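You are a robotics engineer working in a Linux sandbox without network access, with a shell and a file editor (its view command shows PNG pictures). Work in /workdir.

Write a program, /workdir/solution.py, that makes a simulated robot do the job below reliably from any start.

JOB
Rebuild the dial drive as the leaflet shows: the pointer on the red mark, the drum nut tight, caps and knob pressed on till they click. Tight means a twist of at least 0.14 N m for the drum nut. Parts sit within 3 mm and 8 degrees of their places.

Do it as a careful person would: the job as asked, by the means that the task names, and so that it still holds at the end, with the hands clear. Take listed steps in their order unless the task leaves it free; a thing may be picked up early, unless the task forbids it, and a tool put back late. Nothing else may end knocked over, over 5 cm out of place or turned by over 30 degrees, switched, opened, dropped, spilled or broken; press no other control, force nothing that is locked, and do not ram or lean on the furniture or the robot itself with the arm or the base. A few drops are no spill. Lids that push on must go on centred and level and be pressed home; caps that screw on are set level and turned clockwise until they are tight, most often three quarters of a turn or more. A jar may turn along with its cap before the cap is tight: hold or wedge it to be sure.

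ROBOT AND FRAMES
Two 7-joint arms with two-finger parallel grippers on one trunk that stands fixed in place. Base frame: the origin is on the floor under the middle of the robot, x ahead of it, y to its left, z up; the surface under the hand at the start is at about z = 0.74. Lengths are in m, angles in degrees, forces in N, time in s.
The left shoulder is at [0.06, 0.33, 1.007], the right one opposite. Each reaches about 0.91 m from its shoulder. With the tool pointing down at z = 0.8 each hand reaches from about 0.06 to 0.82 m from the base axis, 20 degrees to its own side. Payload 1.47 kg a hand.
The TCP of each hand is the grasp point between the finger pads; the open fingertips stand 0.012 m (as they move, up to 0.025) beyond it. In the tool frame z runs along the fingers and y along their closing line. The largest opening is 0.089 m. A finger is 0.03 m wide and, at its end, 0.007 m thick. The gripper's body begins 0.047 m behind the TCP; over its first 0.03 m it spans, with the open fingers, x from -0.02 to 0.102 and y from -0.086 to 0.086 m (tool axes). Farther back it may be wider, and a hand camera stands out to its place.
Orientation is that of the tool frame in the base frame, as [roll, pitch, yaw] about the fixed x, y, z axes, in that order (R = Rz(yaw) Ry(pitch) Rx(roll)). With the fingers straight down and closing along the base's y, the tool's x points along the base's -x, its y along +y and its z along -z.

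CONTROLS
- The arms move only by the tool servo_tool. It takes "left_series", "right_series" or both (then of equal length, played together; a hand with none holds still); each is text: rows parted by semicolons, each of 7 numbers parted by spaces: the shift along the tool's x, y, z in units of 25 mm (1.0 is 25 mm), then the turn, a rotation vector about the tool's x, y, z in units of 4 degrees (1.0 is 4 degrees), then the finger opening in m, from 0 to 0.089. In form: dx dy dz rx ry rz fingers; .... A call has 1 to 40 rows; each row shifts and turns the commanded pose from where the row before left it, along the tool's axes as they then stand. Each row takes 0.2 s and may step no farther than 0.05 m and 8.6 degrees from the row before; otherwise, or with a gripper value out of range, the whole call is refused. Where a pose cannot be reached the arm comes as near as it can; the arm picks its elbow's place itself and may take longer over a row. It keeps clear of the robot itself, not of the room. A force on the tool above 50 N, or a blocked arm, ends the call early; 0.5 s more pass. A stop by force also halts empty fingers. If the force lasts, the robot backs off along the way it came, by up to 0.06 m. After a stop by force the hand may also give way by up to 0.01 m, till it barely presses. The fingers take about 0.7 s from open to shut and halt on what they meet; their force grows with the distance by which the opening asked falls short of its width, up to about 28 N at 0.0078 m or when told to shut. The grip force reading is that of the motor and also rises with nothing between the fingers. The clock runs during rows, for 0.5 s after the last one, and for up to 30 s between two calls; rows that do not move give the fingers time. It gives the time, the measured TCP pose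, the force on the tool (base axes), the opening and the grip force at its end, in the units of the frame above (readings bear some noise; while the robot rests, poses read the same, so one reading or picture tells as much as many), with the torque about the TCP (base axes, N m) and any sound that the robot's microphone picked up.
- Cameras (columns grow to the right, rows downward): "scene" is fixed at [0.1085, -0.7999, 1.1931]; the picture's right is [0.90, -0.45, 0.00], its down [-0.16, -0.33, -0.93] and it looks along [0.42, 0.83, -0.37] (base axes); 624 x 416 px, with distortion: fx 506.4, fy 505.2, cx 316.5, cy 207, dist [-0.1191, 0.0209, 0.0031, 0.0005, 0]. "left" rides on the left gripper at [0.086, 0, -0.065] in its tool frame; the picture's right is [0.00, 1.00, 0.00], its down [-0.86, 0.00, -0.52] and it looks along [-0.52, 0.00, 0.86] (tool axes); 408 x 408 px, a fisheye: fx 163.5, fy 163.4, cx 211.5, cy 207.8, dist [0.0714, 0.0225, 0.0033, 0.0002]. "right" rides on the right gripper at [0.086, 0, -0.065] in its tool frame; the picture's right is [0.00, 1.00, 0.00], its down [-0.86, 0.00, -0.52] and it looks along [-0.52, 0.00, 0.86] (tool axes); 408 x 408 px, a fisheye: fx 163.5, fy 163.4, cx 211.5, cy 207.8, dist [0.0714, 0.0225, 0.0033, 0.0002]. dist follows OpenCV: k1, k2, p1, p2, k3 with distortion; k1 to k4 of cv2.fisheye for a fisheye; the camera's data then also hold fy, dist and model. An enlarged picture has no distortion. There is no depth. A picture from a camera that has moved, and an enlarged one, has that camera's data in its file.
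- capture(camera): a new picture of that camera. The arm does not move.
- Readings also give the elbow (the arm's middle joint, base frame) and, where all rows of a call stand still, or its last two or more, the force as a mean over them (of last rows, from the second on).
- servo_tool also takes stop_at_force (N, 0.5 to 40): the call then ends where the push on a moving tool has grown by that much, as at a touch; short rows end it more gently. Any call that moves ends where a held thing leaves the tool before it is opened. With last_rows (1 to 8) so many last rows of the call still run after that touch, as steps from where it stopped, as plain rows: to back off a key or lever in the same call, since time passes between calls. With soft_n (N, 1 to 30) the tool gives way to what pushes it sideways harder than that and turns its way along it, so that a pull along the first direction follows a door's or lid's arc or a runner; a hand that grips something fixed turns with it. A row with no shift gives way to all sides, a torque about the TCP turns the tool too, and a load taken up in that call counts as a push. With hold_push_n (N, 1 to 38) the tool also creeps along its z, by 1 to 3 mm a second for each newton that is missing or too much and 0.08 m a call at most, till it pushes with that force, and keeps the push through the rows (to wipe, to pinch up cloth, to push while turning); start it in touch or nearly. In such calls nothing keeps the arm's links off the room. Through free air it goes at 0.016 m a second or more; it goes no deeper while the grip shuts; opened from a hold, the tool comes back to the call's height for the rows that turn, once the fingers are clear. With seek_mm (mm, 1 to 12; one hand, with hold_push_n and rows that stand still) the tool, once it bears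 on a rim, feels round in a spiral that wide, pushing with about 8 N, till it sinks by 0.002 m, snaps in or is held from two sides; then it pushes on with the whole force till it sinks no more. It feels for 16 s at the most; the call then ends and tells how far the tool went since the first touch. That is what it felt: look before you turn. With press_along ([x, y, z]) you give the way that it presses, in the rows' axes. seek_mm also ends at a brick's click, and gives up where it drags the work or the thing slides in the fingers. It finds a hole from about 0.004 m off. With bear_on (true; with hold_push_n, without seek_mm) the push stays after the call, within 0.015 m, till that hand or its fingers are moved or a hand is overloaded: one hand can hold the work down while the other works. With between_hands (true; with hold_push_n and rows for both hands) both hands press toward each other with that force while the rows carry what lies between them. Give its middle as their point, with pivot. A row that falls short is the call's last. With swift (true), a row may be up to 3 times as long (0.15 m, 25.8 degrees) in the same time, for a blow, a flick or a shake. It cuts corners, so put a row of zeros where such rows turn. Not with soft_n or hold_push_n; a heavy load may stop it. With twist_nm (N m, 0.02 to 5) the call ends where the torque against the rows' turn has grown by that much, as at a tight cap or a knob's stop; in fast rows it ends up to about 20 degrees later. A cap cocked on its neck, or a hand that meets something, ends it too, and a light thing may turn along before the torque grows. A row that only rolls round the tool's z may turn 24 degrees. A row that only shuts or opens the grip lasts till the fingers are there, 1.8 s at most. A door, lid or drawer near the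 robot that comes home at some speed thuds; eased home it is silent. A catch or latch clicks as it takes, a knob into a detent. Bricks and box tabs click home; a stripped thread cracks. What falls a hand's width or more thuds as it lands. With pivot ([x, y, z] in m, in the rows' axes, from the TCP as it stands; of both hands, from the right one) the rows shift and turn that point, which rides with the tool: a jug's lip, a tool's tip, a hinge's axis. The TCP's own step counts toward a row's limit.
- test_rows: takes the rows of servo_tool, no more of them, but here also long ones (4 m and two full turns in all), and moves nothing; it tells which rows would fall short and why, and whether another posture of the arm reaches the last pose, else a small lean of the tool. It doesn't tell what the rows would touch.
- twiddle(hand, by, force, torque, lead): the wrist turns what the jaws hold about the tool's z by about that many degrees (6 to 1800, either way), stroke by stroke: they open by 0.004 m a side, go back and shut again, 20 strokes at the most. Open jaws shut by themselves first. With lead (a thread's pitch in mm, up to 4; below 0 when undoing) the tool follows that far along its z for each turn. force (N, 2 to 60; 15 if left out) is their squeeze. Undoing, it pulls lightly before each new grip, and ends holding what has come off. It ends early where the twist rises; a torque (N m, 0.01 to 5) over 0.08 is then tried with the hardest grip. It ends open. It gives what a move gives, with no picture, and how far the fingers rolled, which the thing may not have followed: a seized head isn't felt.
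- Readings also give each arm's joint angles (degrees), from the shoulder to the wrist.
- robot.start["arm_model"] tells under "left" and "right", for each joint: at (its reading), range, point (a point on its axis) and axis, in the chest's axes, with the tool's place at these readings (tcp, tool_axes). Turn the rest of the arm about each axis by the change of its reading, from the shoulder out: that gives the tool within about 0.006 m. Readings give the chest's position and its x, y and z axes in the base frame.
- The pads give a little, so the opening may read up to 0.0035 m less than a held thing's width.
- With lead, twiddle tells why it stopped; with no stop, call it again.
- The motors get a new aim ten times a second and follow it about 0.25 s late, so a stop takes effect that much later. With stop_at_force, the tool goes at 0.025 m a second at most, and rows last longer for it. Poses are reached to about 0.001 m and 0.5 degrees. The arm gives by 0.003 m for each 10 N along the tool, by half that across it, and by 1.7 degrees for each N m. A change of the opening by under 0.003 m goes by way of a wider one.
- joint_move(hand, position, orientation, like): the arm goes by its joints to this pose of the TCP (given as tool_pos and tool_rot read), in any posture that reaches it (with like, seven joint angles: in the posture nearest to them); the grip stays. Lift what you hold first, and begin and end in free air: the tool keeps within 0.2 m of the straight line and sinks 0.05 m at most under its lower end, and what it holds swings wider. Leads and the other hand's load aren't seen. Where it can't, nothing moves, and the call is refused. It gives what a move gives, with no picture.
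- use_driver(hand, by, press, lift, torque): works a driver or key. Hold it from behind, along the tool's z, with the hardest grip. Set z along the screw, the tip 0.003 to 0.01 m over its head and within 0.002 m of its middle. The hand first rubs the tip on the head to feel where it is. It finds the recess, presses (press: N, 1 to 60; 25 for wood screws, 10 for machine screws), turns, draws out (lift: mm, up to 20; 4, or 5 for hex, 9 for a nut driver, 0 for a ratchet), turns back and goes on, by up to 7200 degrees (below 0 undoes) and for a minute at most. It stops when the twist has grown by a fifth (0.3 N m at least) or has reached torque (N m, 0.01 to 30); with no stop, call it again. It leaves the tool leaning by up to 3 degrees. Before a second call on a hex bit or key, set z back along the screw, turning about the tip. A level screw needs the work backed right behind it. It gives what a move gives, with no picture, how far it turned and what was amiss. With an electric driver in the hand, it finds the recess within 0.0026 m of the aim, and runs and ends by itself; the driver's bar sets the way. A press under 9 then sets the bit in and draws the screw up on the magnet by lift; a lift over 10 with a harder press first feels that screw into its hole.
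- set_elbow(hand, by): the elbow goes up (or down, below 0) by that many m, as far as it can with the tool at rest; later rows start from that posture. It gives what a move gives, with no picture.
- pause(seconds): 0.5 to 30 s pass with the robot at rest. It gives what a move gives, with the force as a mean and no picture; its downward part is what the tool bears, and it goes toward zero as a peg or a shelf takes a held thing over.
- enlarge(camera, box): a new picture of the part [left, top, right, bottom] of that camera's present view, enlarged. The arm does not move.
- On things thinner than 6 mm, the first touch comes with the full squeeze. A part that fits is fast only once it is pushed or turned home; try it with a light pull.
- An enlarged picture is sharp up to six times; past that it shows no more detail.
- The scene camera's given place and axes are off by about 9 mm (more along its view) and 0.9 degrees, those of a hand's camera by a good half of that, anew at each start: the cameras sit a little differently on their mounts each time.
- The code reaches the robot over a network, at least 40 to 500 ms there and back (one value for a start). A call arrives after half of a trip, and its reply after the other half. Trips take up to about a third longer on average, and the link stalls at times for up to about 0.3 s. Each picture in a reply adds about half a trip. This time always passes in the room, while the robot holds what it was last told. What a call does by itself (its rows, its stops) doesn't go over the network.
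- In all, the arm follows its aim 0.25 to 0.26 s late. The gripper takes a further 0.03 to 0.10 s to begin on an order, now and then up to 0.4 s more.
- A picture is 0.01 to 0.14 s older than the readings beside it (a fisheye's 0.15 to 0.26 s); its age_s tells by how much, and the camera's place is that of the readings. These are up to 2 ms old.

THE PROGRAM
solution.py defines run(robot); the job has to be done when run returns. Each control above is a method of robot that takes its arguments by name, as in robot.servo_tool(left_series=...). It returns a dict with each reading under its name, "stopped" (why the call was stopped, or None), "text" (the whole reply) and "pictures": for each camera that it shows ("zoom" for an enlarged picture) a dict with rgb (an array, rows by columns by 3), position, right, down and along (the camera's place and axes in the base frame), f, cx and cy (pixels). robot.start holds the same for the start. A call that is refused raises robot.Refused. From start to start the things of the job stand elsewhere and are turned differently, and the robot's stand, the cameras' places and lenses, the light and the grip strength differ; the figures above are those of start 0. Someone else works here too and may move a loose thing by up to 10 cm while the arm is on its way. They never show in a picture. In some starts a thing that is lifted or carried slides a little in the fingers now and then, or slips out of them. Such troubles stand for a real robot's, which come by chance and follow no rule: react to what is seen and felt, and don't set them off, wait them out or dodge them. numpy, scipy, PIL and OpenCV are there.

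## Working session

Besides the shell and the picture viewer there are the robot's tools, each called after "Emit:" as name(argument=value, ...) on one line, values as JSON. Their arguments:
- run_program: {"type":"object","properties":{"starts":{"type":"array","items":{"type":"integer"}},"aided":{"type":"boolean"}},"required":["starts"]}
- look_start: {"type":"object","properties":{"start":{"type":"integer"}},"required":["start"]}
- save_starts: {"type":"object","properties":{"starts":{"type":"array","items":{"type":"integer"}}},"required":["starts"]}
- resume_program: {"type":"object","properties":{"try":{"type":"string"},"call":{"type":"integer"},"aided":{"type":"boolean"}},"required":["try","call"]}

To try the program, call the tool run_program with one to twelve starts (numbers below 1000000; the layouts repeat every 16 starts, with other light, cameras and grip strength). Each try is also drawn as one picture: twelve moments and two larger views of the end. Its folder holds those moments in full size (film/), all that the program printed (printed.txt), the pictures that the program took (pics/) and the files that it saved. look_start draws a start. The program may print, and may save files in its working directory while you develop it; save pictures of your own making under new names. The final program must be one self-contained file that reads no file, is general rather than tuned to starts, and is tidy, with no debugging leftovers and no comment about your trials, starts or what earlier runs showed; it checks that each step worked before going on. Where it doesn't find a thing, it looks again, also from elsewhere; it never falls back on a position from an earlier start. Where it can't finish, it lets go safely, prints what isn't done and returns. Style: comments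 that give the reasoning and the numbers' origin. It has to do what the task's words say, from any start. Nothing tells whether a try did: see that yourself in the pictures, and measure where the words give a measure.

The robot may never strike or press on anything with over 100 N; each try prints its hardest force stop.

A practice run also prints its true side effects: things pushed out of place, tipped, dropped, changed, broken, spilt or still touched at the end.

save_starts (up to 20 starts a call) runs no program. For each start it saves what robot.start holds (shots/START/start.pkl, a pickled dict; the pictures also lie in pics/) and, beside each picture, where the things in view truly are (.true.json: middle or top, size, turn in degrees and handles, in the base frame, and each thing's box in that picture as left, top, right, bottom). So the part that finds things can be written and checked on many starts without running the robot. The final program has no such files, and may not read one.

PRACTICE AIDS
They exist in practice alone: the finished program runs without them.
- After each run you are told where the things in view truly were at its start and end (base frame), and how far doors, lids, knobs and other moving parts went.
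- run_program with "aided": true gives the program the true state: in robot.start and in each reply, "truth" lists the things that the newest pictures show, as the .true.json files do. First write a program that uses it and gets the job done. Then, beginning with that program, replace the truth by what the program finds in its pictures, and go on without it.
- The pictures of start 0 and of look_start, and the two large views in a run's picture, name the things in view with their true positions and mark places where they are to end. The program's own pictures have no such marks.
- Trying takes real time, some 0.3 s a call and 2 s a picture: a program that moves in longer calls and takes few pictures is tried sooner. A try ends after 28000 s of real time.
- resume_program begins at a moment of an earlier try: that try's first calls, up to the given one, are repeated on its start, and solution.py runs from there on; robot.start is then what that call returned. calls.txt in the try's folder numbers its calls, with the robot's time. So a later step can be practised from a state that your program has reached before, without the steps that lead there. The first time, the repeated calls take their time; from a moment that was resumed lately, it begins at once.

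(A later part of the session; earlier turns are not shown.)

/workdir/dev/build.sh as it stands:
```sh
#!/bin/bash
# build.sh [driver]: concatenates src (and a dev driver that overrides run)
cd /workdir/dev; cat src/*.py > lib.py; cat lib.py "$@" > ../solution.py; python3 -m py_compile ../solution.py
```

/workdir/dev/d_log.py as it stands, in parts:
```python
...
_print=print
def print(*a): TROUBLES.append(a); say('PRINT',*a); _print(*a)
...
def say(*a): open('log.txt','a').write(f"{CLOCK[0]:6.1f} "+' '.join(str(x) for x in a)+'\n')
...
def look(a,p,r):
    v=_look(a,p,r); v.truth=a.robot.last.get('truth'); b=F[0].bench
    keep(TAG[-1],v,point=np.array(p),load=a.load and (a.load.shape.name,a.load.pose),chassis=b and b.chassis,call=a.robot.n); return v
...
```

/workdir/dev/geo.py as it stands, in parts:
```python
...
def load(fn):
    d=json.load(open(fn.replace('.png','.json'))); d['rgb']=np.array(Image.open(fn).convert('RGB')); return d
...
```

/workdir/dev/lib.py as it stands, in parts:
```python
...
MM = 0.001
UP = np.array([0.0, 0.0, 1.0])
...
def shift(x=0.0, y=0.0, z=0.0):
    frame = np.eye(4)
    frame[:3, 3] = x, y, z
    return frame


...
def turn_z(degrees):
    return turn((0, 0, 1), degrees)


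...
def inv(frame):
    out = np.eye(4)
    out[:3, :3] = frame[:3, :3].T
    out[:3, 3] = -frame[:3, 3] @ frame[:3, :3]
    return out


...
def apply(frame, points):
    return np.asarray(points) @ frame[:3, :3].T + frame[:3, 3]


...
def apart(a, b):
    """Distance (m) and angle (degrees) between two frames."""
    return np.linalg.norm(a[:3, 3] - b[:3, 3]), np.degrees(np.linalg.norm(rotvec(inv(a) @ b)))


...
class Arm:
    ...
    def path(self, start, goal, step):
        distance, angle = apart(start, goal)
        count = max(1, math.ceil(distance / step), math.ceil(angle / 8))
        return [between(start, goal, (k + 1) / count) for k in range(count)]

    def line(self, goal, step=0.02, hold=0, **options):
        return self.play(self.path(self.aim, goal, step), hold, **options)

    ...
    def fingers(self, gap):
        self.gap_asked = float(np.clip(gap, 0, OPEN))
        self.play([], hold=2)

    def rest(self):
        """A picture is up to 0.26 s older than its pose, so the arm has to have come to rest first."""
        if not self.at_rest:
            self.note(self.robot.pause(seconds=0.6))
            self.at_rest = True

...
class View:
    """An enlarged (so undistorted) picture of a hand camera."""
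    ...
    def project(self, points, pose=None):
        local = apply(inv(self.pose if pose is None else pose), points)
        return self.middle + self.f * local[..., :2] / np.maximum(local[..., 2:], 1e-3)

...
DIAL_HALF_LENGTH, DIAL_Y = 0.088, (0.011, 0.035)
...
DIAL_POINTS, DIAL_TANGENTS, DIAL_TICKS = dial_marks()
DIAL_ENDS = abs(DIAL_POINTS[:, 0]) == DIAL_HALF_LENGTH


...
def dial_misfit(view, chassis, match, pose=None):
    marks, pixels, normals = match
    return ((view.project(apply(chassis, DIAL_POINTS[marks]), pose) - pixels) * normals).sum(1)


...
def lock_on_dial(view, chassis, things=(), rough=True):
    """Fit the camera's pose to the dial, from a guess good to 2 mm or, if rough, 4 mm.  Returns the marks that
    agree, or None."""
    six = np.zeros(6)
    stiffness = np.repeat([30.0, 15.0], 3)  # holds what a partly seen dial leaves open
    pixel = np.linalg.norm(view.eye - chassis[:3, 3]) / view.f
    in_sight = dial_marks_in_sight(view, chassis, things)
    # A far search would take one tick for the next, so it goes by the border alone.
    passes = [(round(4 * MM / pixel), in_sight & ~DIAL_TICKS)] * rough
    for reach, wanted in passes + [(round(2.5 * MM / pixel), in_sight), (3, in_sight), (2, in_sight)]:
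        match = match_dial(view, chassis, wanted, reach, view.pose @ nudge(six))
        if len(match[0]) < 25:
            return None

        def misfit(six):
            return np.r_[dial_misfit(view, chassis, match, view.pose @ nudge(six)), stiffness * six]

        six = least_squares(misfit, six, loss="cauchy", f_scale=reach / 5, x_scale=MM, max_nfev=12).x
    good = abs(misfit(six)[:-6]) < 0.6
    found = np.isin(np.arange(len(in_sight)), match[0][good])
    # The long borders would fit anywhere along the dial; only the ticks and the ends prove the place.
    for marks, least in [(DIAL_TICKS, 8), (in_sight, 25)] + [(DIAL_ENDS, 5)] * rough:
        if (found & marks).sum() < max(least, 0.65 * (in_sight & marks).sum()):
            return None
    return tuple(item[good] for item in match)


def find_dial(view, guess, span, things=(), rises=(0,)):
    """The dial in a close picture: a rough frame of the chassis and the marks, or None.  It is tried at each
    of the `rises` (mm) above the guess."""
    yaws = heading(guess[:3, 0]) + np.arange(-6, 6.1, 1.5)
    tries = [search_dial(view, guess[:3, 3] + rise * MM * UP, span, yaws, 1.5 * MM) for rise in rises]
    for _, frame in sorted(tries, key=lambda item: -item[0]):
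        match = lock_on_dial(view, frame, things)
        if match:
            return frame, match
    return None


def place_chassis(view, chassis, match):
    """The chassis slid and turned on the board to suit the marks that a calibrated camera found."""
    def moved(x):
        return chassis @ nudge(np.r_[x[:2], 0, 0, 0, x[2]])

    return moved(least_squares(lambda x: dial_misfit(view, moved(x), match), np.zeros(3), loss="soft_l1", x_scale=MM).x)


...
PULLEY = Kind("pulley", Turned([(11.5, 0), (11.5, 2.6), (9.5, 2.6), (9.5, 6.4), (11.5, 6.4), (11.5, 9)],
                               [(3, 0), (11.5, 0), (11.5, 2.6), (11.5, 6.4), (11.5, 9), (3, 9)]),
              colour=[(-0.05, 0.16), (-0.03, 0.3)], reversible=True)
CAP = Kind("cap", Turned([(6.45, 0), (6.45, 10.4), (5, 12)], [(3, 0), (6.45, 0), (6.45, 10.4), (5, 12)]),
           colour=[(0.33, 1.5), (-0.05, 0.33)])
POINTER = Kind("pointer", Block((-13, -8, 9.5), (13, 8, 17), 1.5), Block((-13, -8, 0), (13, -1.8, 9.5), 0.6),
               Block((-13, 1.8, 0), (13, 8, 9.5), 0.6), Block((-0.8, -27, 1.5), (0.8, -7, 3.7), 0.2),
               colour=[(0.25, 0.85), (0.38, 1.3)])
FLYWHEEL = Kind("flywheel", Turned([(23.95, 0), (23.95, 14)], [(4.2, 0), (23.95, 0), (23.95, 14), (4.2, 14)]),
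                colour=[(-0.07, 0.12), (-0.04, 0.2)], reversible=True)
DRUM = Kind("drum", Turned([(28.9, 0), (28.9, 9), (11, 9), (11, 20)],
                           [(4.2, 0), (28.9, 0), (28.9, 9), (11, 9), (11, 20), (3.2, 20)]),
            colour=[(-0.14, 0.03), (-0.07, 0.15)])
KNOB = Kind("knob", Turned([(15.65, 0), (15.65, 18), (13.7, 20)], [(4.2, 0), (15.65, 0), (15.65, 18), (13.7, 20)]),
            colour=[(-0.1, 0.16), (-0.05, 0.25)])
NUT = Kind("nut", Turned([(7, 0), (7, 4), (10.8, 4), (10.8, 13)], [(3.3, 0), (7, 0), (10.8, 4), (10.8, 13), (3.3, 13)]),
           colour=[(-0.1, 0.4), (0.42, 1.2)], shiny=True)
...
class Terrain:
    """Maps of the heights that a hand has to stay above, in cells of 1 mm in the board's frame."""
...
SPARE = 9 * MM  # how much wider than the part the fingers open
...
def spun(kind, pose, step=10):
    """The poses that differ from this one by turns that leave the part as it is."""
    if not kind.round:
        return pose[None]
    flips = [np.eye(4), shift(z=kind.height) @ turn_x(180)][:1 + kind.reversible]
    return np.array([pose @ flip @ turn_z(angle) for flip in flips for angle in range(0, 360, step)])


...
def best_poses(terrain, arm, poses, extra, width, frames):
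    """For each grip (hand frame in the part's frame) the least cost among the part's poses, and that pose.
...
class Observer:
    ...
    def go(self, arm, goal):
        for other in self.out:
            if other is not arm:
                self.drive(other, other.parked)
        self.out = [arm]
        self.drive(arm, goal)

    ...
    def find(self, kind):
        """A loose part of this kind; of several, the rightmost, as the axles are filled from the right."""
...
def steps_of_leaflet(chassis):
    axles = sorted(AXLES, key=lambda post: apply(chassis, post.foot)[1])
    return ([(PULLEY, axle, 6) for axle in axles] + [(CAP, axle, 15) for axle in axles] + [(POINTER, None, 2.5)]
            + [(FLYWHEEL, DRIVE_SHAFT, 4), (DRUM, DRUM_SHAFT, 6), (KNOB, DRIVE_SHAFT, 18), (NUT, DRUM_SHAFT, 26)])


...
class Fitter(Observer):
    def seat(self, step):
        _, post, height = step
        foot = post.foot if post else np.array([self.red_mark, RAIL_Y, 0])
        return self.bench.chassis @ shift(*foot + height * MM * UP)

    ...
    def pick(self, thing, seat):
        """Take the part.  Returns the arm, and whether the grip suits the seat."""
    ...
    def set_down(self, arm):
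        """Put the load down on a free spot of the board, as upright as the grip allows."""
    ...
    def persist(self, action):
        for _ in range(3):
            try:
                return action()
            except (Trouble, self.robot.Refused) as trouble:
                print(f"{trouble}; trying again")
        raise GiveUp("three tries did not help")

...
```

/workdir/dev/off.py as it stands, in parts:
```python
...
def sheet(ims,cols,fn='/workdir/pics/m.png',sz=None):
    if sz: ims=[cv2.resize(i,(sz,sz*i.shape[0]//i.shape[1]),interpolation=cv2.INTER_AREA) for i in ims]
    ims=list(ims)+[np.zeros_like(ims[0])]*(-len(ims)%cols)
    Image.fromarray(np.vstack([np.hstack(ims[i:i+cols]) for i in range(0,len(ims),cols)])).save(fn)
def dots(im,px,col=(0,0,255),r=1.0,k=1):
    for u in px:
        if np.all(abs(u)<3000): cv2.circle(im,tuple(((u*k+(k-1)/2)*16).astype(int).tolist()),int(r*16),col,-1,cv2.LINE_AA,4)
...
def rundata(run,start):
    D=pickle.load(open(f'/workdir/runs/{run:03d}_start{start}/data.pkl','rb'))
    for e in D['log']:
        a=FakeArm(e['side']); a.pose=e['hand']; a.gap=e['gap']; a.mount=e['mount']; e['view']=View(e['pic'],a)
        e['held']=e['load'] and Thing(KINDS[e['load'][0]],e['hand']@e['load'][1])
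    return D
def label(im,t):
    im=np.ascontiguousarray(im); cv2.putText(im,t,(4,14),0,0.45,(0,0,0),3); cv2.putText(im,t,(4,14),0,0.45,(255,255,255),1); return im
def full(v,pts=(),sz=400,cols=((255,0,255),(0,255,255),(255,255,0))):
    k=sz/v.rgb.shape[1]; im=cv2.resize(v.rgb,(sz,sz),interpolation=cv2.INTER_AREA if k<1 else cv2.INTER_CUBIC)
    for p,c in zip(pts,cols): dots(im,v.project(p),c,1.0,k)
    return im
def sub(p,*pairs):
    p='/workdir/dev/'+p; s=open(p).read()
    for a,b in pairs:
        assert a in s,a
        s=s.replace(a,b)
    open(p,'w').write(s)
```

View /tmp/m.png

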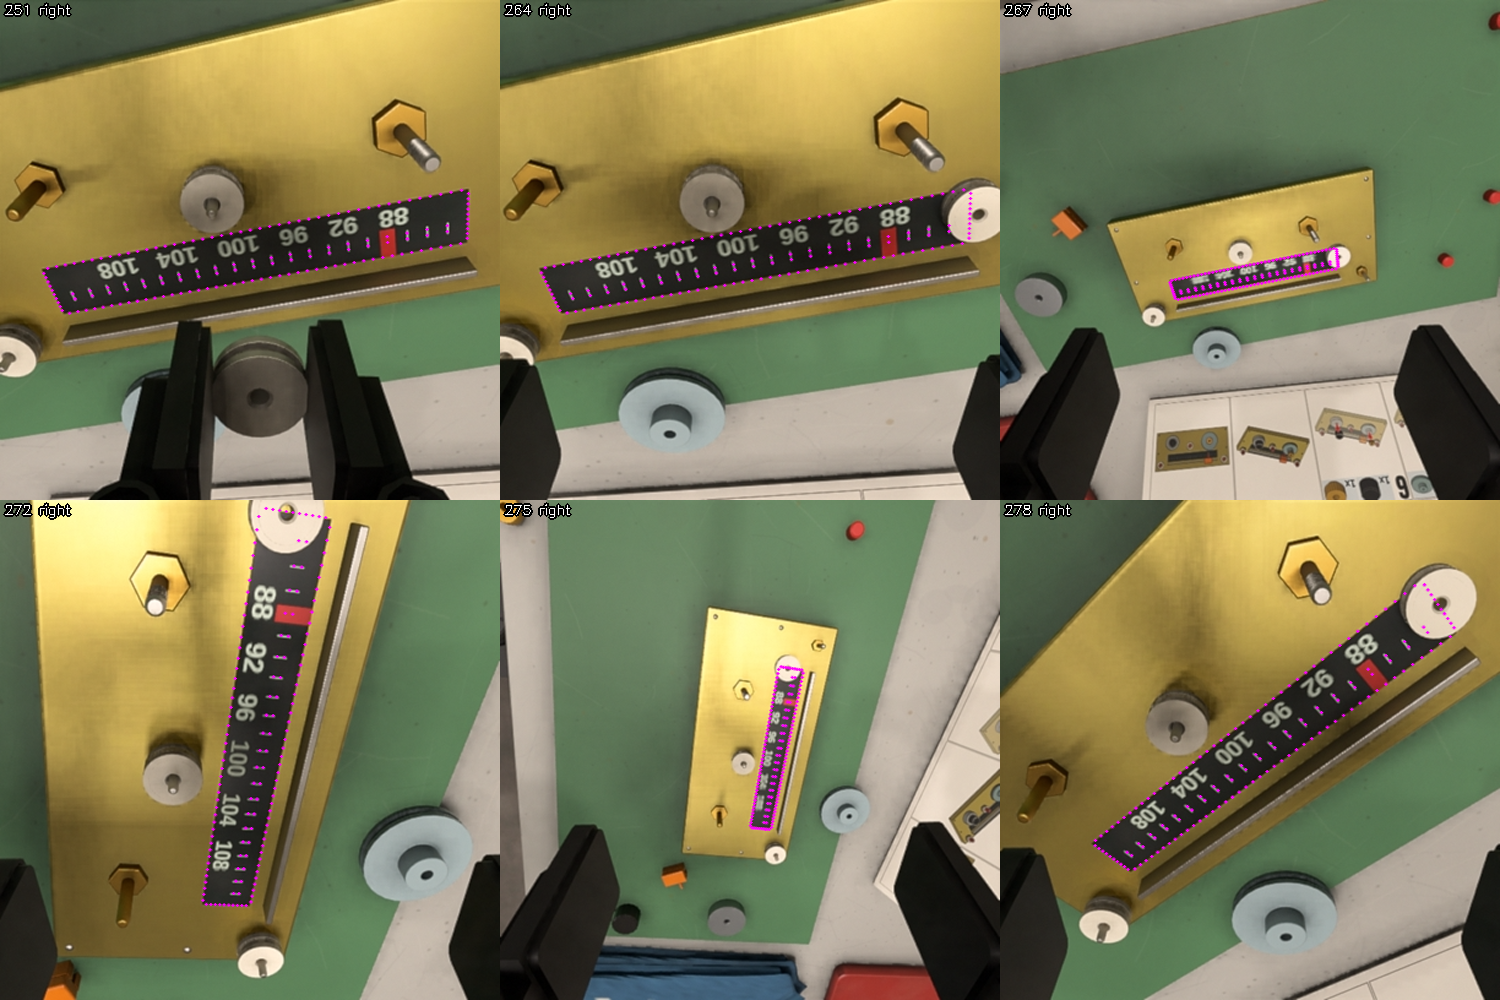

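```bash
cd /workdir/dev && cp lib.py /tmp/oldlib.py && python3 - <<'EOF'
from ed import *
sub('src/40_chassis.py',
('''DIAL_ENDS = abs(DIAL_POINTS[:, 0]) == DIAL_HALF_LENGTH
''','''DIAL_ENDS = np.array([DIAL_POINTS[:, 0] == sign * DIAL_HALF_LENGTH for sign in (-1, 1)])
'''),
('''    # The long borders would fit anywhere along the dial; only the ticks and the ends prove the place.
    for marks, least in [(DIAL_TICKS, 8), (in_sight, 25)] + [(DIAL_ENDS, 5)] * rough:
        if (found & marks).sum() < max(least, 0.65 * (in_sight & marks).sum()):
            return None
''','''    # The long borders would fit anywhere along the dial, and the ticks every 8 mm; only an end proves the place.
    # With that proof, fewer marks will do: a fallen drum may hide the other end and a third of the rest.
    if rough and (found & DIAL_ENDS).sum(1).max() < 5:
        return None
    for marks, least in ((DIAL_TICKS, 8), (in_sight, 25)):
        if (found & marks).sum() < max(least, (0.45 if rough else 0.65) * (in_sight & marks).sum()):
            return None
'''),
('''    of the `rises` (mm) above the guess."""
''','''    of the `rises` (mm) above the guess, and last just as guessed."""
'''),
('''    for _, frame in sorted(tries, key=lambda item: -item[0]):
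''','''    for _, frame in sorted(tries, key=lambda item: -item[0]) + [(None, guess)]:
'''))
EOF
./build.sh d_log.py; nproc; cat > t62.py <<'EOF'
from off import *
import sys; sys.path.append('/tmp'); import oldlib
from multiprocessing import Pool
def one(a):
    D=rundata(*a); rng=np.random.default_rng(a[1]); C=collections.Counter(); errs=[]
    for e in D['log']:
        v=e['view']
        if e['tag']=='get_bearings' and e['chassis'] is not None:
            n=find_dial(v,e['chassis'],.03,rises=range(-12,13,6)); o=oldlib.find_dial(v,e['chassis'],.03,rises=range(-12,13,6))
            C['cal',bool(o),bool(n),bool(o and n and len(o[1][0])==len(n[1][0]))]+=1
        if e['tag']=='locate_chassis' and np.linalg.norm(v.eye-e['chassis'][:3,3])<.28 and C['n']<8:
            C['n']+=1
            ch=e['chassis']; f=find_dial(v,ch,.02); C['plain',bool(f)]+=1
            if not f: continue
            ch=place_chassis(v,*f)
            for name,g in [('x%d'%d,ch@shift(d*MM)) for d in(-16,-8,8,16)]+[('flip',ch@shift(0,.046)@turn_z(180))]:
                C['wrong',bool(lock_on_dial(v,g))]+=1
            if a[1]==148: continue
            for k in range(6):
                kind,col=[(DRUM,(140,155,160)),(FLYWHEEL,(110,110,105)),(KNOB,(25,25,25)),(PULLEY,(235,225,210)),(POINTER,(200,100,40)),(NUT,(190,150,50))][k]
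                x=rng.uniform(-90,90); P=ch@shift(x*MM,rng.uniform(10,25)*MM,.002)@turn_z(rng.uniform(0,360))
                pic=dict(e['pic']); im=np.ascontiguousarray(pic['rgb']).copy()
                cv2.fillConvexPoly(im,cv2.convexHull(v.project(apply(P,kind.surface)).astype(np.int32)),col,cv2.LINE_AA); pic['rgb']=im
                w=View(pic,v.arm); f=find_dial(w,ch,.02); o=oldlib.find_dial(w,ch,.02)
                C['occl',kind.name,bool(o),bool(f)]+=1
                if f: errs.append(apart(place_chassis(w,*f),ch)[0]*1000)
    return C,errs
R=[(int(d.split('/')[-2][:3]),int(d.split('start')[1].split('/')[0])) for d in sorted(glob.glob('/workdir/runs/04[0346]_*/data.pkl'))]
with Pool(2) as p: out=p.map(one,R)
C=sum((c for c,_ in out),collections.Counter())
for k in sorted(C,key=str): print(k,C[k])
print(np.percentile(sum((e for _,e in out),[]),[50,90,99,100]))
EOF
time OMP_NUM_THREADS=1 OPENBLAS_NUM_THREADS=1 python3 t62.py; cat d_drop.py
```

```text
2
('cal', False, False, False) 1
('cal', False, True, False) 12
('cal', True, True, False) 2
('cal', True, True, True) 157
('occl', 'drum', False, False) 3
('occl', 'drum', False, True) 42
('occl', 'drum', True, True) 3
('occl', 'flywheel', False, False) 1
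('occl', 'flywheel', False, True) 38
('occl', 'flywheel', True, True) 9
('occl', 'knob', False, True) 13
('occl', 'knob', True, True) 35
('occl', 'nut', False, True) 8
('occl', 'nut', True, True) 40
('occl', 'pointer', False, True) 12
('occl', 'pointer', True, True) 36
('occl', 'pulley', False, True) 7
('occl', 'pulley', True, True) 41
('plain', True) 56
('wrong', False) 280
n 56
[0.01 0.04 0.07 0.08]

MODE='drop'
LIMIT=4200; MAXT=60
RNG=[None]; FORCED=[None]
_do=Fitter.do; _plan=Fitter.plan; _rp=Fitter.resting_places; _pick=Fitter.pick
def rp(s,terrain,kind):
    if FORCED[0] is None: return _rp(s,terrain,kind)
    spots=terrain.free_spots(kind.radius+8*MM,s.arms,4); P=[]
    for lean in FORCED[0]:
      for ax in ((0,1,0),(0,-1,0)):
        L=turn(ax,lean)@shift(*-kind.middle); low=apply(L,kind.surface)[:,2].min()
        P+=[shift(*sp-low*UP)@turn_z(y)@L for sp in spots for y in range(0,360,20)]
    return np.array(P),np.repeat(2.*np.arange(len(FORCED[0])),len(P)//len(FORCED[0]))
def plan(s,th,seat):
    if FORCED[0] is None: return _plan(s,th,seat)
    T=Terrain(s.bench,th); p=plan_move(T,s.choice_of_arms(),th,*s.resting_places(T,th.shape)); say('forced',tell(p))
    if p.arm is None: raise Trouble('dev: no forced plan')
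    return p,False
Fitter.plan=plan; Fitter.resting_places=rp
class Skip(BaseException): pass
N0=[None]
_p2=print
def print(*a):
    _p2(*a)
    if N0[0] is not None and len(TROUBLES)-N0[0]>3: raise Skip()
def truth_near(s,arm,kind,p):
    arm.look(p,.1); T=[t for t in s.robot.last['truth'] if t['name'].split()[-1]==kind.name]
    return [(((np.array(t['centre'])-s.bench.chassis[:3,3])@s.bench.chassis[:3,:3]*1000).round().tolist(),t['tilt']) for t in T if np.linalg.norm(np.array(t['centre'])-p)<.12]
def scramble(s,step):
    kind=step[0]; R=RNG[0]
    if MODE=='drop':
        for _ in range(3):
            arm,direct=s.pick(s.find(kind),s.seat(step))
            if direct: break
            s.set_down(arm)
        else: return
        a=R.uniform(0,6.28); r=R.choice([.004,.008,.015,.03]); off=shift(r*np.cos(a),r*np.sin(a))
        entry=(step[1].top if step[1] else RAIL_HEIGHT)-step[2]*MM
        cost,pose=best_poses(Terrain(s.bench),arm,spun(kind,s.seat(step)),0.,arm.width,inv(arm.load.pose)[None])
        s.go(arm,off@shift(z=max(entry,.03-step[2]*MM)+HOVER+.004)@pose[0]@inv(arm.load.pose))
        arm.fingers(arm.width+SPARE); arm.load=None; arm.line(shift(z=.05)@arm.aim,hold=5)
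        say('SCRAMBLED',kind.name,truth_near(s,arm,kind,s.seat(step)[:3,3]))
    else:
        goal=R.choice([90,180]) if not kind.reversible else 90
        th=s.find(kind)
        for leans in ([90,80],[180,168,156])[:1+(goal==180)]:
            FORCED[0]=leans
            try: arm,_=s.pick(th,s.seat(step)); s.set_down(arm)
            finally: FORCED[0]=None
            p=s.bench.loose[-1].middle; th=s.inspect(s.bench.loose[-1])
            say('SCRAMBLED',kind.name,leans[0],tell(th),truth_near(s,s.out[0],kind,p))
            if not th: break
def do(s,step,in_doubt=False):
    if in_doubt: return _do(s,step,True)
    if RNG[0] is None: RNG[0]=np.random.default_rng(int(abs(s.robot.start['left_tool_pos'][0])*1e4))
    if MODE=='drop' or step[0] is not PULLEY:
        try: scramble(s,step)
        except (Trouble,GiveUp) as e: say('scramble failed',repr(e))
    N0[0]=len(TROUBLES); t0=CLOCK[0]
    try: _do(s,step,MODE=='drop' or step[0] is not PULLEY); say('RESULT',step[0].name,'ok','%.0fs'%(CLOCK[0]-t0),len(TROUBLES)-N0[0])
    except (Skip,GiveUp) as e:
        say('RESULT',step[0].name,'FAILED',repr(e)); N0[0]=None; s.missing[step[0]]-=1; s.persist(s.free_hands)
    N0[0]=None
Fitter.do=do
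Fitter.tighten=lambda s,step,nut:True
_rebuild=Fitter.rebuild
def rebuild(s):
    s.persist(s.get_bearings); s.persist(s.survey)
    for step in steps_of_leaflet(s.bench.chassis): s.do(step)
Fitter.rebuild=rebuild
real	1m22.740s
user	2m23.735s
sys	0m1.530s
```

```bash
cd /workdir/dev && cat > t63.py <<'EOF'
from off import *
import sys; sys.path.append('/tmp'); import oldlib
from multiprocessing import Pool
def one(a):
    D=rundata(*a); ch=next(e['chassis'] for e in D['log'] if e['tag']=='survey'); out=[]
    for e in D['log']:
        v=e['view']
        if e['tag']=='get_bearings' and e['chassis'] is not None:
            n=find_dial(v,e['chassis'],.03,rises=range(-12,13,6)); o=oldlib.find_dial(v,e['chassis'],.03,rises=range(-12,13,6))
            if not n: continue
            v.arm.mount=D['mounts'][e['side']]; px=np.linalg.norm(v.eye-ch[:3,3])/v.f*1000
            r=dial_misfit(v,ch,n[1])*px
            diff=not o or len(o[1][0])!=len(n[1][0]); im=None
            if diff:
                im=full(v,sz=400); dots(im,n[1][1],(255,0,255),1.,400/v.rgb.shape[1]); label(im,f'{a} {len(r)} {o and len(o[1][0])}')
            out.append((diff,a,len(r),np.sqrt((r**2).mean()),abs(r).max(),im))
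    return out
R=[(int(d.split('/')[-2][:3]),int(d.split('start')[1].split('/')[0])) for d in sorted(glob.glob('/workdir/runs/04[0346]_*/data.pkl'))]
with Pool(2) as p: out=sum(p.map(one,R),[])
for o in out:
    if o[0]: print(o[1],o[2],'rms %.2f max %.2f'%o[3:5])
print('others',np.percentile([o[2:5] for o in out if not o[0]],[0,50,95,100],axis=0))
sheet([o[5] for o in out if o[0]][:12],4,'/tmp/m.png')
EOF
OMP_NUM_THREADS=1 OPENBLAS_NUM_THREADS=1 python3 t63.py
```

```text
(40, 128) 137 rms 0.61 max 2.04
(40, 128) 140 rms 0.60 max 1.69
(40, 128) 136 rms 0.30 max 0.61
(43, 133) 138 rms 0.33 max 0.86
(43, 133) 137 rms 0.45 max 0.94
(43, 133) 138 rms 0.30 max 0.66
(43, 137) 132 rms 0.12 max 0.30
(44, 133) 138 rms 0.38 max 0.78
(44, 133) 140 rms 0.33 max 0.72
(44, 133) 137 rms 0.28 max 0.60
(46, 145) 117 rms 0.29 max 0.60
(46, 146) 115 rms 0.53 max 1.10
(46, 146) 138 rms 0.26 max 0.49
(46, 155) 126 rms 0.30 max 0.56
others [[ 85.     0.05   0.14]
 [144.     0.16   0.36]
 [148.     0.27   0.57]
 [148.     0.31   1.02]]
```

View /tmp/m.png

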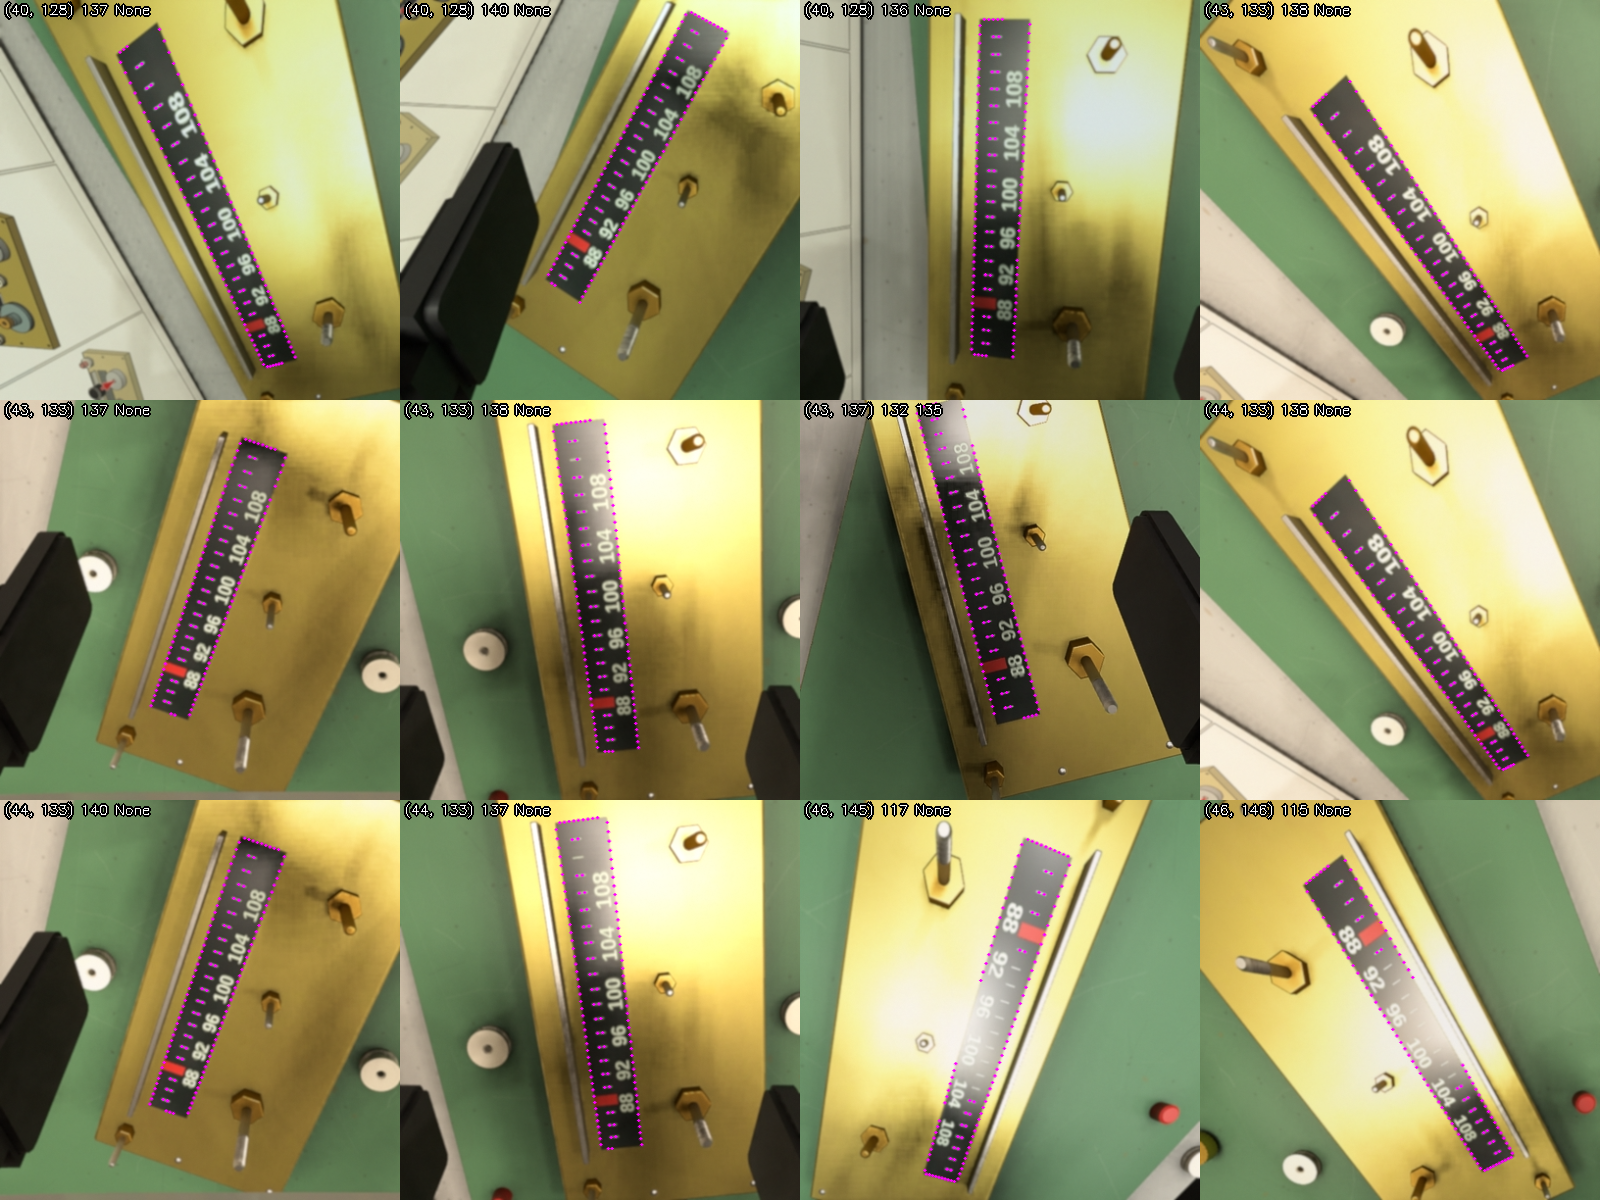

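```bash
cd /workdir/dev && cp -r src src_046 && cat > d_drop2.py <<'EOF'

LIMIT=3300; MAXT=60
RNG=[None]; SEEN=collections.Counter()
_do=Fitter.do
class Skip(BaseException): pass
N0=[None]
_p2=print
def print(*a):
    _p2(*a)
    if N0[0] is not None and len(TROUBLES)-N0[0]>3: raise Skip()
def truth_near(s,arm,kind,p):
    arm.look(p,.1); T=[t for t in s.robot.last['truth'] if t['name'].split()[-1]==kind.name]
    return [(((np.array(t['centre'])-s.bench.chassis[:3,3])@s.bench.chassis[:3,:3]*1000).round().tolist(),t['tilt']) for t in T if np.linalg.norm(np.array(t['centre'])-p)<.15]
def scramble(s,step):
    kind=step[0]; R=RNG[0]
    for _ in range(3):
        arm,direct=s.pick(s.find(kind),s.seat(step))
        if direct: break
        s.set_down(arm)
    else: return
    at=s.bench.chassis@shift(R.uniform(-.1,.1),R.uniform(-.01,.03),.052)
    cost,pose=best_poses(Terrain(s.bench),arm,spun(kind,at),0.,arm.width,inv(arm.load.pose)[None])
    s.go(arm,pose[0]@inv(arm.load.pose))
    arm.fingers(arm.width+SPARE); arm.load=None; arm.line(shift(z=.03)@arm.aim,hold=5)
    WHERE[0]=truth_near(s,arm,kind,at[:3,3]-.04*UP); say('SCRAMBLED',kind.name,WHERE[0])
WHERE=[None]
def do(s,step,in_doubt=False):
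    if RNG[0] is None: RNG[0]=np.random.default_rng(int(abs(s.robot.start['left_tool_pos'][0])*1e4))
    SEEN[step[0]]+=1
    if step[0] in (PULLEY,CAP) and SEEN[step[0]]!=3: return _do(s,step)
    try: scramble(s,step)
    except (Trouble,GiveUp) as e: say('scramble failed',repr(e))
    N0[0]=len(TROUBLES); t0=CLOCK[0]
    try: _do(s,step,True); res='ok %.0fs %d'%(CLOCK[0]-t0,len(TROUBLES)-N0[0])
    except (Skip,GiveUp) as e:
        res='FAILED '+repr(e); N0[0]=None; s.missing[step[0]]-=1; s.persist(s.free_hands)
    say('RESULT',step[0].name,res); _print('RESULT',step[0].name,res,WHERE[0])
    N0[0]=None
Fitter.do=do
Fitter.tighten=lambda s,step,nut:True
def rebuild(s):
    s.persist(s.get_bearings); s.persist(s.survey)
    for step in steps_of_leaflet(s.bench.chassis): s.do(step)
Fitter.rebuild=rebuild
EOF
./build.sh d_log.py d_drop2.py
```

```text
(no output)
```

Emit:
run_program(starts=[148,145,134,137], aided=true)

```text
start 148: the program ran to its end; ended at 1601 s after 1075 calls; force stops 0; side effects: none; picture: runs/047_start148/film.png
truly, at the start (base frame, m): dial drive chassis middle [0.671, -0.115, 0.781], turned -90.0 degrees; nylon pulley middle [0.473, -0.091, 0.755], turned -62.0 degrees; nylon pulley middle [0.572, -0.168, 0.755], turned -6.0 degrees; nylon pulley middle [0.58, -0.059, 0.755], turned 106.0 degrees; cord drum middle [0.793, -0.178, 0.761], turned -166.0 degrees; zinc flywheel middle [0.676, -0.346, 0.758], turned -16.0 degrees; orange pointer middle [0.609, -0.292, 0.759], turned 23.0 degrees; red axle cap middle [0.512, 0.129, 0.757], turned 68.0 degrees; red axle cap middle [0.731, 0.096, 0.757], turned 31.0 degrees; red axle cap middle [0.667, 0.14, 0.757], turned -140.0 degrees; drum nut middle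 [0.439, 0.063, 0.746], turned -121.0 degrees; black drive knob middle [0.552, -0.354, 0.761], turned 32.0 degrees; green job board middle [0.635, -0.115, 0.745], turned -90.0 degrees; blue t-shirt middle [0.672, 0.338, 0.788]; folded blue t-shirt middle [0.634, -0.564, 0.769], turned -89.0 degrees; wash basket middle [0.65, 0.33, 0.765], turned -180.0 degrees
truly, at the end (base frame, m): dial drive chassis middle [0.671, -0.115, 0.781], turned -90.0 degrees; nylon pulley middle [0.662, -0.122, 0.781], turned -75.0 degrees; nylon pulley middle [0.713, -0.227, 0.781], turned -48.0 degrees; nylon pulley middle [0.714, -0.003, 0.781], turned -34.0 degrees; cord drum middle [0.652, -0.053, 0.787], turned 99.0 degrees; zinc flywheel middle [0.646, -0.186, 0.782], turned -22.0 degrees; orange pointer middle [0.704, -0.058, 0.782], turned -90.0 degrees; red axle cap middle [0.662, -0.123, 0.792], turned 41.0 degrees; red axle cap middle [0.714, -0.227, 0.792], turned -8.0 degrees; red axle cap middle [0.714, -0.003, 0.792], turned 110.0 degrees; drum nut middle [0.652, -0.053, 0.809], turned -167.0 degrees; black drive knob middle [0.646, -0.187, 0.799], turned 88.0 degrees; green job board middle [0.635, -0.115, 0.745], turned -90.0 degrees; blue t-shirt middle [0.672, 0.338, 0.788]; wash basket middle [0.65, 0.33, 0.765], turned -180.0 degrees
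RESULT pulley ok 155s 0 [([7.0, -9.0, 10.0], 0), ([112.0, 43.0, 10.0], 0), ([83.0, 3.0, 4.0], 0)]
RESULT cap ok 146s 0 [([8.0, -9.0, 21.0], 0), ([-57.0, 24.0, 6.0], 0)]
pointer: the pointer slipped out of the fingers; looking again
RESULT pointer ok 276s 1 [([-83.0, 18.0, 13.0], 90)]
RESULT flywheel ok 116s 0 [([45.0, 4.0, 7.0], 0)]
RESULT drum ok 163s 0 [([91.0, 22.0, 24.0], 32)]
RESULT knob ok 116s 0 [([-183.0, 13.0, -10.0], 0)]
RESULT nut ok 117s 0 [([69.0, 10.0, 6.0], 0)]

start 145: the program ran to its end; ended at 1718 s after 1113 calls; force stops 0; side effects: none; picture: runs/047_start145/film.png
truly, at the start (base frame, m): dial drive chassis middle [0.555, -0.007, 0.781], turned 103.0 degrees; nylon pulley middle [0.355, 0.158, 0.744], turned -61.0 degrees; nylon pulley middle [0.422, 0.139, 0.755], turned -34.0 degrees; nylon pulley middle [0.34, -0.025, 0.744], turned -77.0 degrees; cord drum middle [0.578, -0.208, 0.761], turned -109.0 degrees; zinc flywheel middle [0.702, -0.099, 0.757], turned 76.0 degrees; orange pointer middle [0.387, -0.181, 0.759], turned -138.0 degrees; red axle cap middle [0.402, -0.037, 0.757], turned 123.0 degrees; red axle cap middle [0.407, 0.216, 0.757], turned -3.0 degrees; red axle cap middle [0.354, -0.127, 0.746], turned -58.0 degrees; drum nut middle [0.44, -0.17, 0.757], turned 103.0 degrees; black drive knob middle [0.347, 0.074, 0.75], turned 65.0 degrees; green job board middle [0.535, -0.015, 0.745], turned -90.0 degrees; folded blue t-shirt middle [0.534, -0.464, 0.769], turned -89.0 degrees; folded blue t-shirt middle [0.551, -0.459, 0.749], turned -91.0 degrees; blue t-shirt middle [0.572, 0.438, 0.788]
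truly, at the end (base frame, m): dial drive chassis middle [0.555, -0.007, 0.781], turned 103.0 degrees; nylon pulley middle [0.488, 0.093, 0.781], turned -80.0 degrees; nylon pulley middle [0.562, 0.003, 0.781], turned 14.0 degrees; nylon pulley middle [0.538, -0.126, 0.781], turned -127.0 degrees; cord drum middle [0.587, -0.064, 0.787], turned -122.0 degrees; zinc flywheel middle [0.564, 0.069, 0.782], turned 60.0 degrees; orange pointer middle [0.535, -0.07, 0.782], turned 103.0 degrees; red axle cap middle [0.562, 0.003, 0.792], turned 107.0 degrees; red axle cap middle [0.488, 0.093, 0.792], turned 102.0 degrees; red axle cap middle [0.538, -0.126, 0.792], turned -88.0 degrees; drum nut middle [0.587, -0.063, 0.809], turned 177.0 degrees; black drive knob middle [0.564, 0.069, 0.799], turned -153.0 degrees; green job board middle [0.535, -0.015, 0.745], turned -90.0 degrees; blue t-shirt middle [0.572, 0.438, 0.788]; wash basket middle [0.55, 0.43, 0.765], turned -180.0 degrees; folded blue t-shirt middle [0.534, -0.464, 0.769], turned -89.0 degrees
pulley: the pulley is not where it was; looking again
RESULT pulley ok 136s 0 [([-74.0, 18.0, 4.0], 0), ([8.0, -9.0, 10.0], 0), ([-111.0, 43.0, 10.0], 0)]
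RESULT cap ok 152s 0 [([8.0, -9.0, 21.0], 0), ([53.0, -3.0, 6.0], 0)]
RESULT pointer ok 181s 0 [([-26.0, 15.0, 8.0], 0)]
RESULT flywheel ok 135s 0 [([-56.0, 13.0, 17.0], 26)]
RESULT drum ok 138s 0 [([42.0, 14.0, 19.0], 20)]
RESULT knob ok 194s 0 [([-23.0, 14.0, 16.0], 90)]
RESULT nut ok 117s 0 [([-19.0, 11.0, 6.0], 0)]

start 134: the program ran to its end; ended at 1534 s after 1071 calls; force stops 0; side effects: none; picture: runs/047_start134/film.png
truly, at the start (base frame, m): dial drive chassis middle [0.52, -0.009, 0.781], turned -92.0 degrees; nylon pulley middle [0.414, -0.031, 0.755], turned -104.0 degrees; nylon pulley middle [0.319, -0.077, 0.755], turned -136.0 degrees; nylon pulley middle [0.617, 0.255, 0.755], turned -141.0 degrees; cord drum middle [0.384, -0.226, 0.761], turned -101.0 degrees; zinc flywheel middle [0.56, -0.191, 0.758], turned 175.0 degrees; orange pointer middle [0.323, 0.005, 0.759], turned -164.0 degrees; red axle cap middle [0.354, 0.197, 0.757], turned 162.0 degrees; red axle cap middle [0.641, 0.103, 0.757], turned 118.0 degrees; red axle cap middle [0.503, 0.229, 0.757], turned 108.0 degrees; drum nut middle [0.388, -0.134, 0.757], turned 94.0 degrees; black drive knob middle [0.617, -0.022, 0.761], turned -105.0 degrees; green job board middle [0.484, -0.008, 0.745], turned -92.0 degrees; blue t-shirt middle [0.522, 0.438, 0.788]; wash basket middle [0.5, 0.43, 0.765], turned -180.0 degrees; dial drive leaflet middle [0.816, -0.006, 0.873], turned -99.0 degrees
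truly, at the end (base frame, m): dial drive chassis middle [0.52, -0.009, 0.781], turned -92.0 degrees; nylon pulley middle [0.511, -0.017, 0.781], turned -103.0 degrees; nylon pulley middle [0.559, -0.123, 0.781], turned 175.0 degrees; nylon pulley middle [0.567, 0.102, 0.781], turned 109.0 degrees; cord drum middle [0.503, 0.053, 0.787], turned -92.0 degrees; zinc flywheel middle [0.493, -0.08, 0.782], turned -162.0 degrees; orange pointer middle [0.556, 0.044, 0.782], turned -92.0 degrees; red axle cap middle [0.511, -0.017, 0.792], turned 142.0 degrees; red axle cap middle [0.559, -0.122, 0.792], turned 98.0 degrees; red axle cap middle [0.567, 0.101, 0.792], turned 78.0 degrees; drum nut middle [0.503, 0.054, 0.809], turned -117.0 degrees; black drive knob middle [0.492, -0.08, 0.799], turned -141.0 degrees; green job board middle [0.484, -0.008, 0.745], turned -92.0 degrees; blue t-shirt middle [0.522, 0.438, 0.788]; wash basket middle [0.5, 0.43, 0.765], turned -180.0 degrees; folded blue t-shirt middle [0.484, -0.464, 0.769], turned -89.0 degrees
RESULT pulley ok 118s 0 [([8.0, -9.0, 9.0], 0), ([112.0, 42.0, 9.0], 0), ([7.0, 14.0, 3.0], 0)]
RESULT cap ok 118s 0 [([8.0, -9.0, 20.0], 0), ([112.0, 43.0, 20.0], 0), ([-11.0, 17.0, 5.0], 0)]
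RESULT pointer ok 133s 0 [([-53.0, 15.0, 7.0], 0)]
RESULT flywheel ok 110s 0 [([-97.0, -0.0, 6.0], 0)]
RESULT drum ok 147s 0 [([21.0, 27.0, 22.0], 4)]
RESULT knob ok 104s 0 [([65.0, -7.0, 27.0], 0)]
RESULT nut ok 267s 0 [([-92.0, 32.0, 11.0], 139)]

start 137: the program ran to its end; ended at 1923 s after 1183 calls; force stops 0; side effects: none; picture: runs/047_start137/film.png
truly, at the start (base frame, m): dial drive chassis middle [0.558, -0.176, 0.781], turned -62.0 degrees; nylon pulley middle [0.326, -0.038, 0.752], turned 162.0 degrees; nylon pulley middle [0.55, 0.107, 0.755], turned 97.0 degrees; nylon pulley middle [0.568, 0.053, 0.755], turned 77.0 degrees; cord drum middle [0.593, -0.384, 0.761], turned -165.0 degrees; zinc flywheel middle [0.322, -0.383, 0.755], turned 90.0 degrees; orange pointer middle [0.409, -0.006, 0.759], turned -154.0 degrees; red axle cap middle [0.337, -0.105, 0.757], turned 85.0 degrees; red axle cap middle [0.473, 0.073, 0.757], turned 83.0 degrees; red axle cap middle [0.575, 0.008, 0.757], turned -159.0 degrees; drum nut middle [0.352, -0.325, 0.757], turned 0.0 degrees; black drive knob middle [0.293, -0.212, 0.75], turned 27.0 degrees; blue t-shirt middle [0.522, 0.288, 0.788]; wash basket middle [0.5, 0.28, 0.765], turned -180.0 degrees; green job board middle [0.495, -0.161, 0.745], turned -90.0 degrees
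truly, at the end (base frame, m): dial drive chassis middle [0.558, -0.176, 0.781], turned -62.0 degrees; nylon pulley middle [0.543, -0.057, 0.781], turned 102.0 degrees; nylon pulley middle [0.554, -0.188, 0.781], turned -48.0 degrees; nylon pulley middle [0.649, -0.254, 0.781], turned 52.0 degrees; cord drum middle [0.511, -0.131, 0.787], turned 150.0 degrees; zinc flywheel middle [0.571, -0.251, 0.782], turned -9.0 degrees; orange pointer middle [0.561, -0.11, 0.782], turned -62.0 degrees; red axle cap middle [0.649, -0.254, 0.792], turned 51.0 degrees; red axle cap middle [0.543, -0.057, 0.792], turned 83.0 degrees; red axle cap middle [0.554, -0.188, 0.792], turned -172.0 degrees; drum nut middle [0.512, -0.131, 0.809], turned 92.0 degrees; black drive knob middle [0.57, -0.251, 0.799], turned -34.0 degrees; blue t-shirt middle [0.522, 0.288, 0.788]; green job board middle [0.495, -0.161, 0.745], turned -90.0 degrees; wash basket middle [0.5, 0.28, 0.765], turned -180.0 degrees; dial drive leaflet middle [0.809, -0.166, 0.873], turned -93.0 degrees
RESULT pulley ok 140s 0 [([-30.0, 26.0, 4.0], 0), ([7.0, -9.0, 10.0], 0), ([111.0, 43.0, 10.0], 0)]
RESULT cap ok 148s 0 [([111.0, 43.0, 21.0], 0), ([34.0, -0.0, 6.0], 0), ([7.0, -9.0, 21.0], 0)]
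RESULT pointer ok 154s 0 [([24.0, 7.0, 8.0], 0)]
RESULT flywheel ok 134s 0 [([-66.0, 15.0, 17.0], 27)]
RESULT drum ok 121s 0 [([-83.0, -1.0, 28.0], 47)]
RESULT knob ok 222s 0 [([-93.0, 24.0, 10.0], 180)]
nut: a finger met something beside the nut; looking again
RESULT nut ok 251s 1 [([-38.0, 16.0, 6.0], 0)]
```

```bash
cd /workdir && dev/build.sh && cp solution.py dev/sol_048.py && awk 'length>120' solution.py | wc -l; grep -n "open(\|pickle\|truth\|start [0-9]\|trial\|earlier run" solution.py; python3 -m pyflakes solution.py 2>&1 | head; diff dev/sol_041.py solution.py
```

```text
0
python3.13: No module named pyflakes
631c631
< DIAL_ENDS = abs(DIAL_POINTS[:, 0]) == DIAL_HALF_LENGTH
---
> DIAL_ENDS = np.array([DIAL_POINTS[:, 0] == sign * DIAL_HALF_LENGTH for sign in (-1, 1)])
714,716c714,719
<     # The long borders would fit anywhere along the dial; only the ticks and the ends prove the place.
<     for marks, least in [(DIAL_TICKS, 8), (in_sight, 25)] + [(DIAL_ENDS, 5)] * rough:
<         if (found & marks).sum() < max(least, 0.65 * (in_sight & marks).sum()):
---
>     # The long borders would fit anywhere along the dial, and the ticks every 8 mm; only an end proves the place.
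>     # With that proof, fewer marks will do: a fallen drum may hide the other end and a third of the rest.
>     if rough and (found & DIAL_ENDS).sum(1).max() < 5:
>         return None
>     for marks, least in ((DIAL_TICKS, 8), (in_sight, 25)):
>         if (found & marks).sum() < max(least, (0.45 if rough else 0.65) * (in_sight & marks).sum()):
723c726
<     of the `rises` (mm) above the guess."""
---
>     of the `rises` (mm) above the guess, and last just as guessed."""
726c729
<     for _, frame in sorted(tries, key=lambda item: -item[0]):
---
>     for _, frame in sorted(tries, key=lambda item: -item[0]) + [(None, guess)]:
1605c1608
<         stay, slides = ((firm, firm, 0), [0]) if kind.round else ((1, firm, 0, 0), (0, -4, 4))
---
>         stay, slides = ((firm, firm, 0), [0]) if kind.round else ((1, firm, 0, 0), (0, -4, 4, -8, 8))
1777c1780
<         weight = arm.force
---
>         weight, bottom = arm.force, hand[2, 3] - 1.5 * MM * force  # stretched far out, the arm yields 1 mm a newton
1779c1782
<             arm.line(shift(z=hand[2, 3] - 4 * MM - arm.aim[2, 3]) @ arm.aim, 0.002, stop_at_force=force)
---
>             arm.line(shift(z=bottom - arm.aim[2, 3]) @ arm.aim, 0.002, stop_at_force=force)
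1847c1850
<             if left < entry - 3 * MM and arm.reply["stopped"]:
---
>             if -4 * MM < left < entry - 3 * MM:  # any deeper, and it has gone down beside its post
1891a1895,1916
>     def straddle(self, arm, hand, gap, kind):
>         """Feel the way down until the open fingers stand on both sides of a part that is on the chassis."""
>         above = shift(z=0.015) @ hand
>         arm.gap_asked = gap
>         self.go(arm, above)
>         arm.home_in(above, 0.7 * MM)
>         if arm.line(hand, 0.004, stop_at_force=6):
>             raise Trouble(f"a finger met something beside the {kind.name}")
>         arm.home_in(hand, 0.35 * MM)
> 
>     def centre(self, seat, slid):
>         """Slide the pointer along its rail onto the mark: pads that close on its ends push it to their middle."""
>         point, gap = apply(seat, 12.5 * MM * UP), POINTER.width + SPARE + 2 * abs(slid)  # 3 mm above the rail
>         frames = [hand_frame(point, heading(seat[:3, 1]) + half_turn, lean) @ shift(z=-fingertip(POINTER.width))
>                   for half_turn in (0, 180) for lean in range(-20, 21, 10)]
>         arm, hand = self.best_frame(lambda arm: frames, gap, (0 * UP, 0.02 * UP))
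>         self.straddle(arm, hand, gap, POINTER)
>         arm.fingers(POINTER.width - 2 * MM)  # a squeeze of 7 N
>         arm.fingers(gap)
>         arm.line(shift(z=0.02) @ arm.aim, 0.008)
>         return arm
> 
1901,1906c1926
<             arm.gap_asked = 0.034
<             self.go(arm, shift(z=0.015) @ hand)
<             arm.home_in(shift(z=0.015) @ hand, 0.7 * MM)
<             if arm.line(hand, 0.004, stop_at_force=6):
<                 raise Trouble("a finger met something beside the nut")
<             arm.home_in(hand, 0.35 * MM)
---
>             self.straddle(arm, hand, 0.034, NUT)
1934c1954
<         """Check the part, and press or screw it home.  Returns whether it is fitted, and the part if it is there."""
---
>         """Check the part; press, slide or screw it home.  Returns whether it is fitted, and the part if it is there."""
1944a1965,1969
>             slid = (inv(seat) @ seen.pose)[0, 3]
>             if kind is POINTER and not attempt and seated(seen, seat @ shift(slid)):
>                 with contextlib.suppress(OutOfReach):
>                     arm = self.centre(seat, slid)
>                     continue
```

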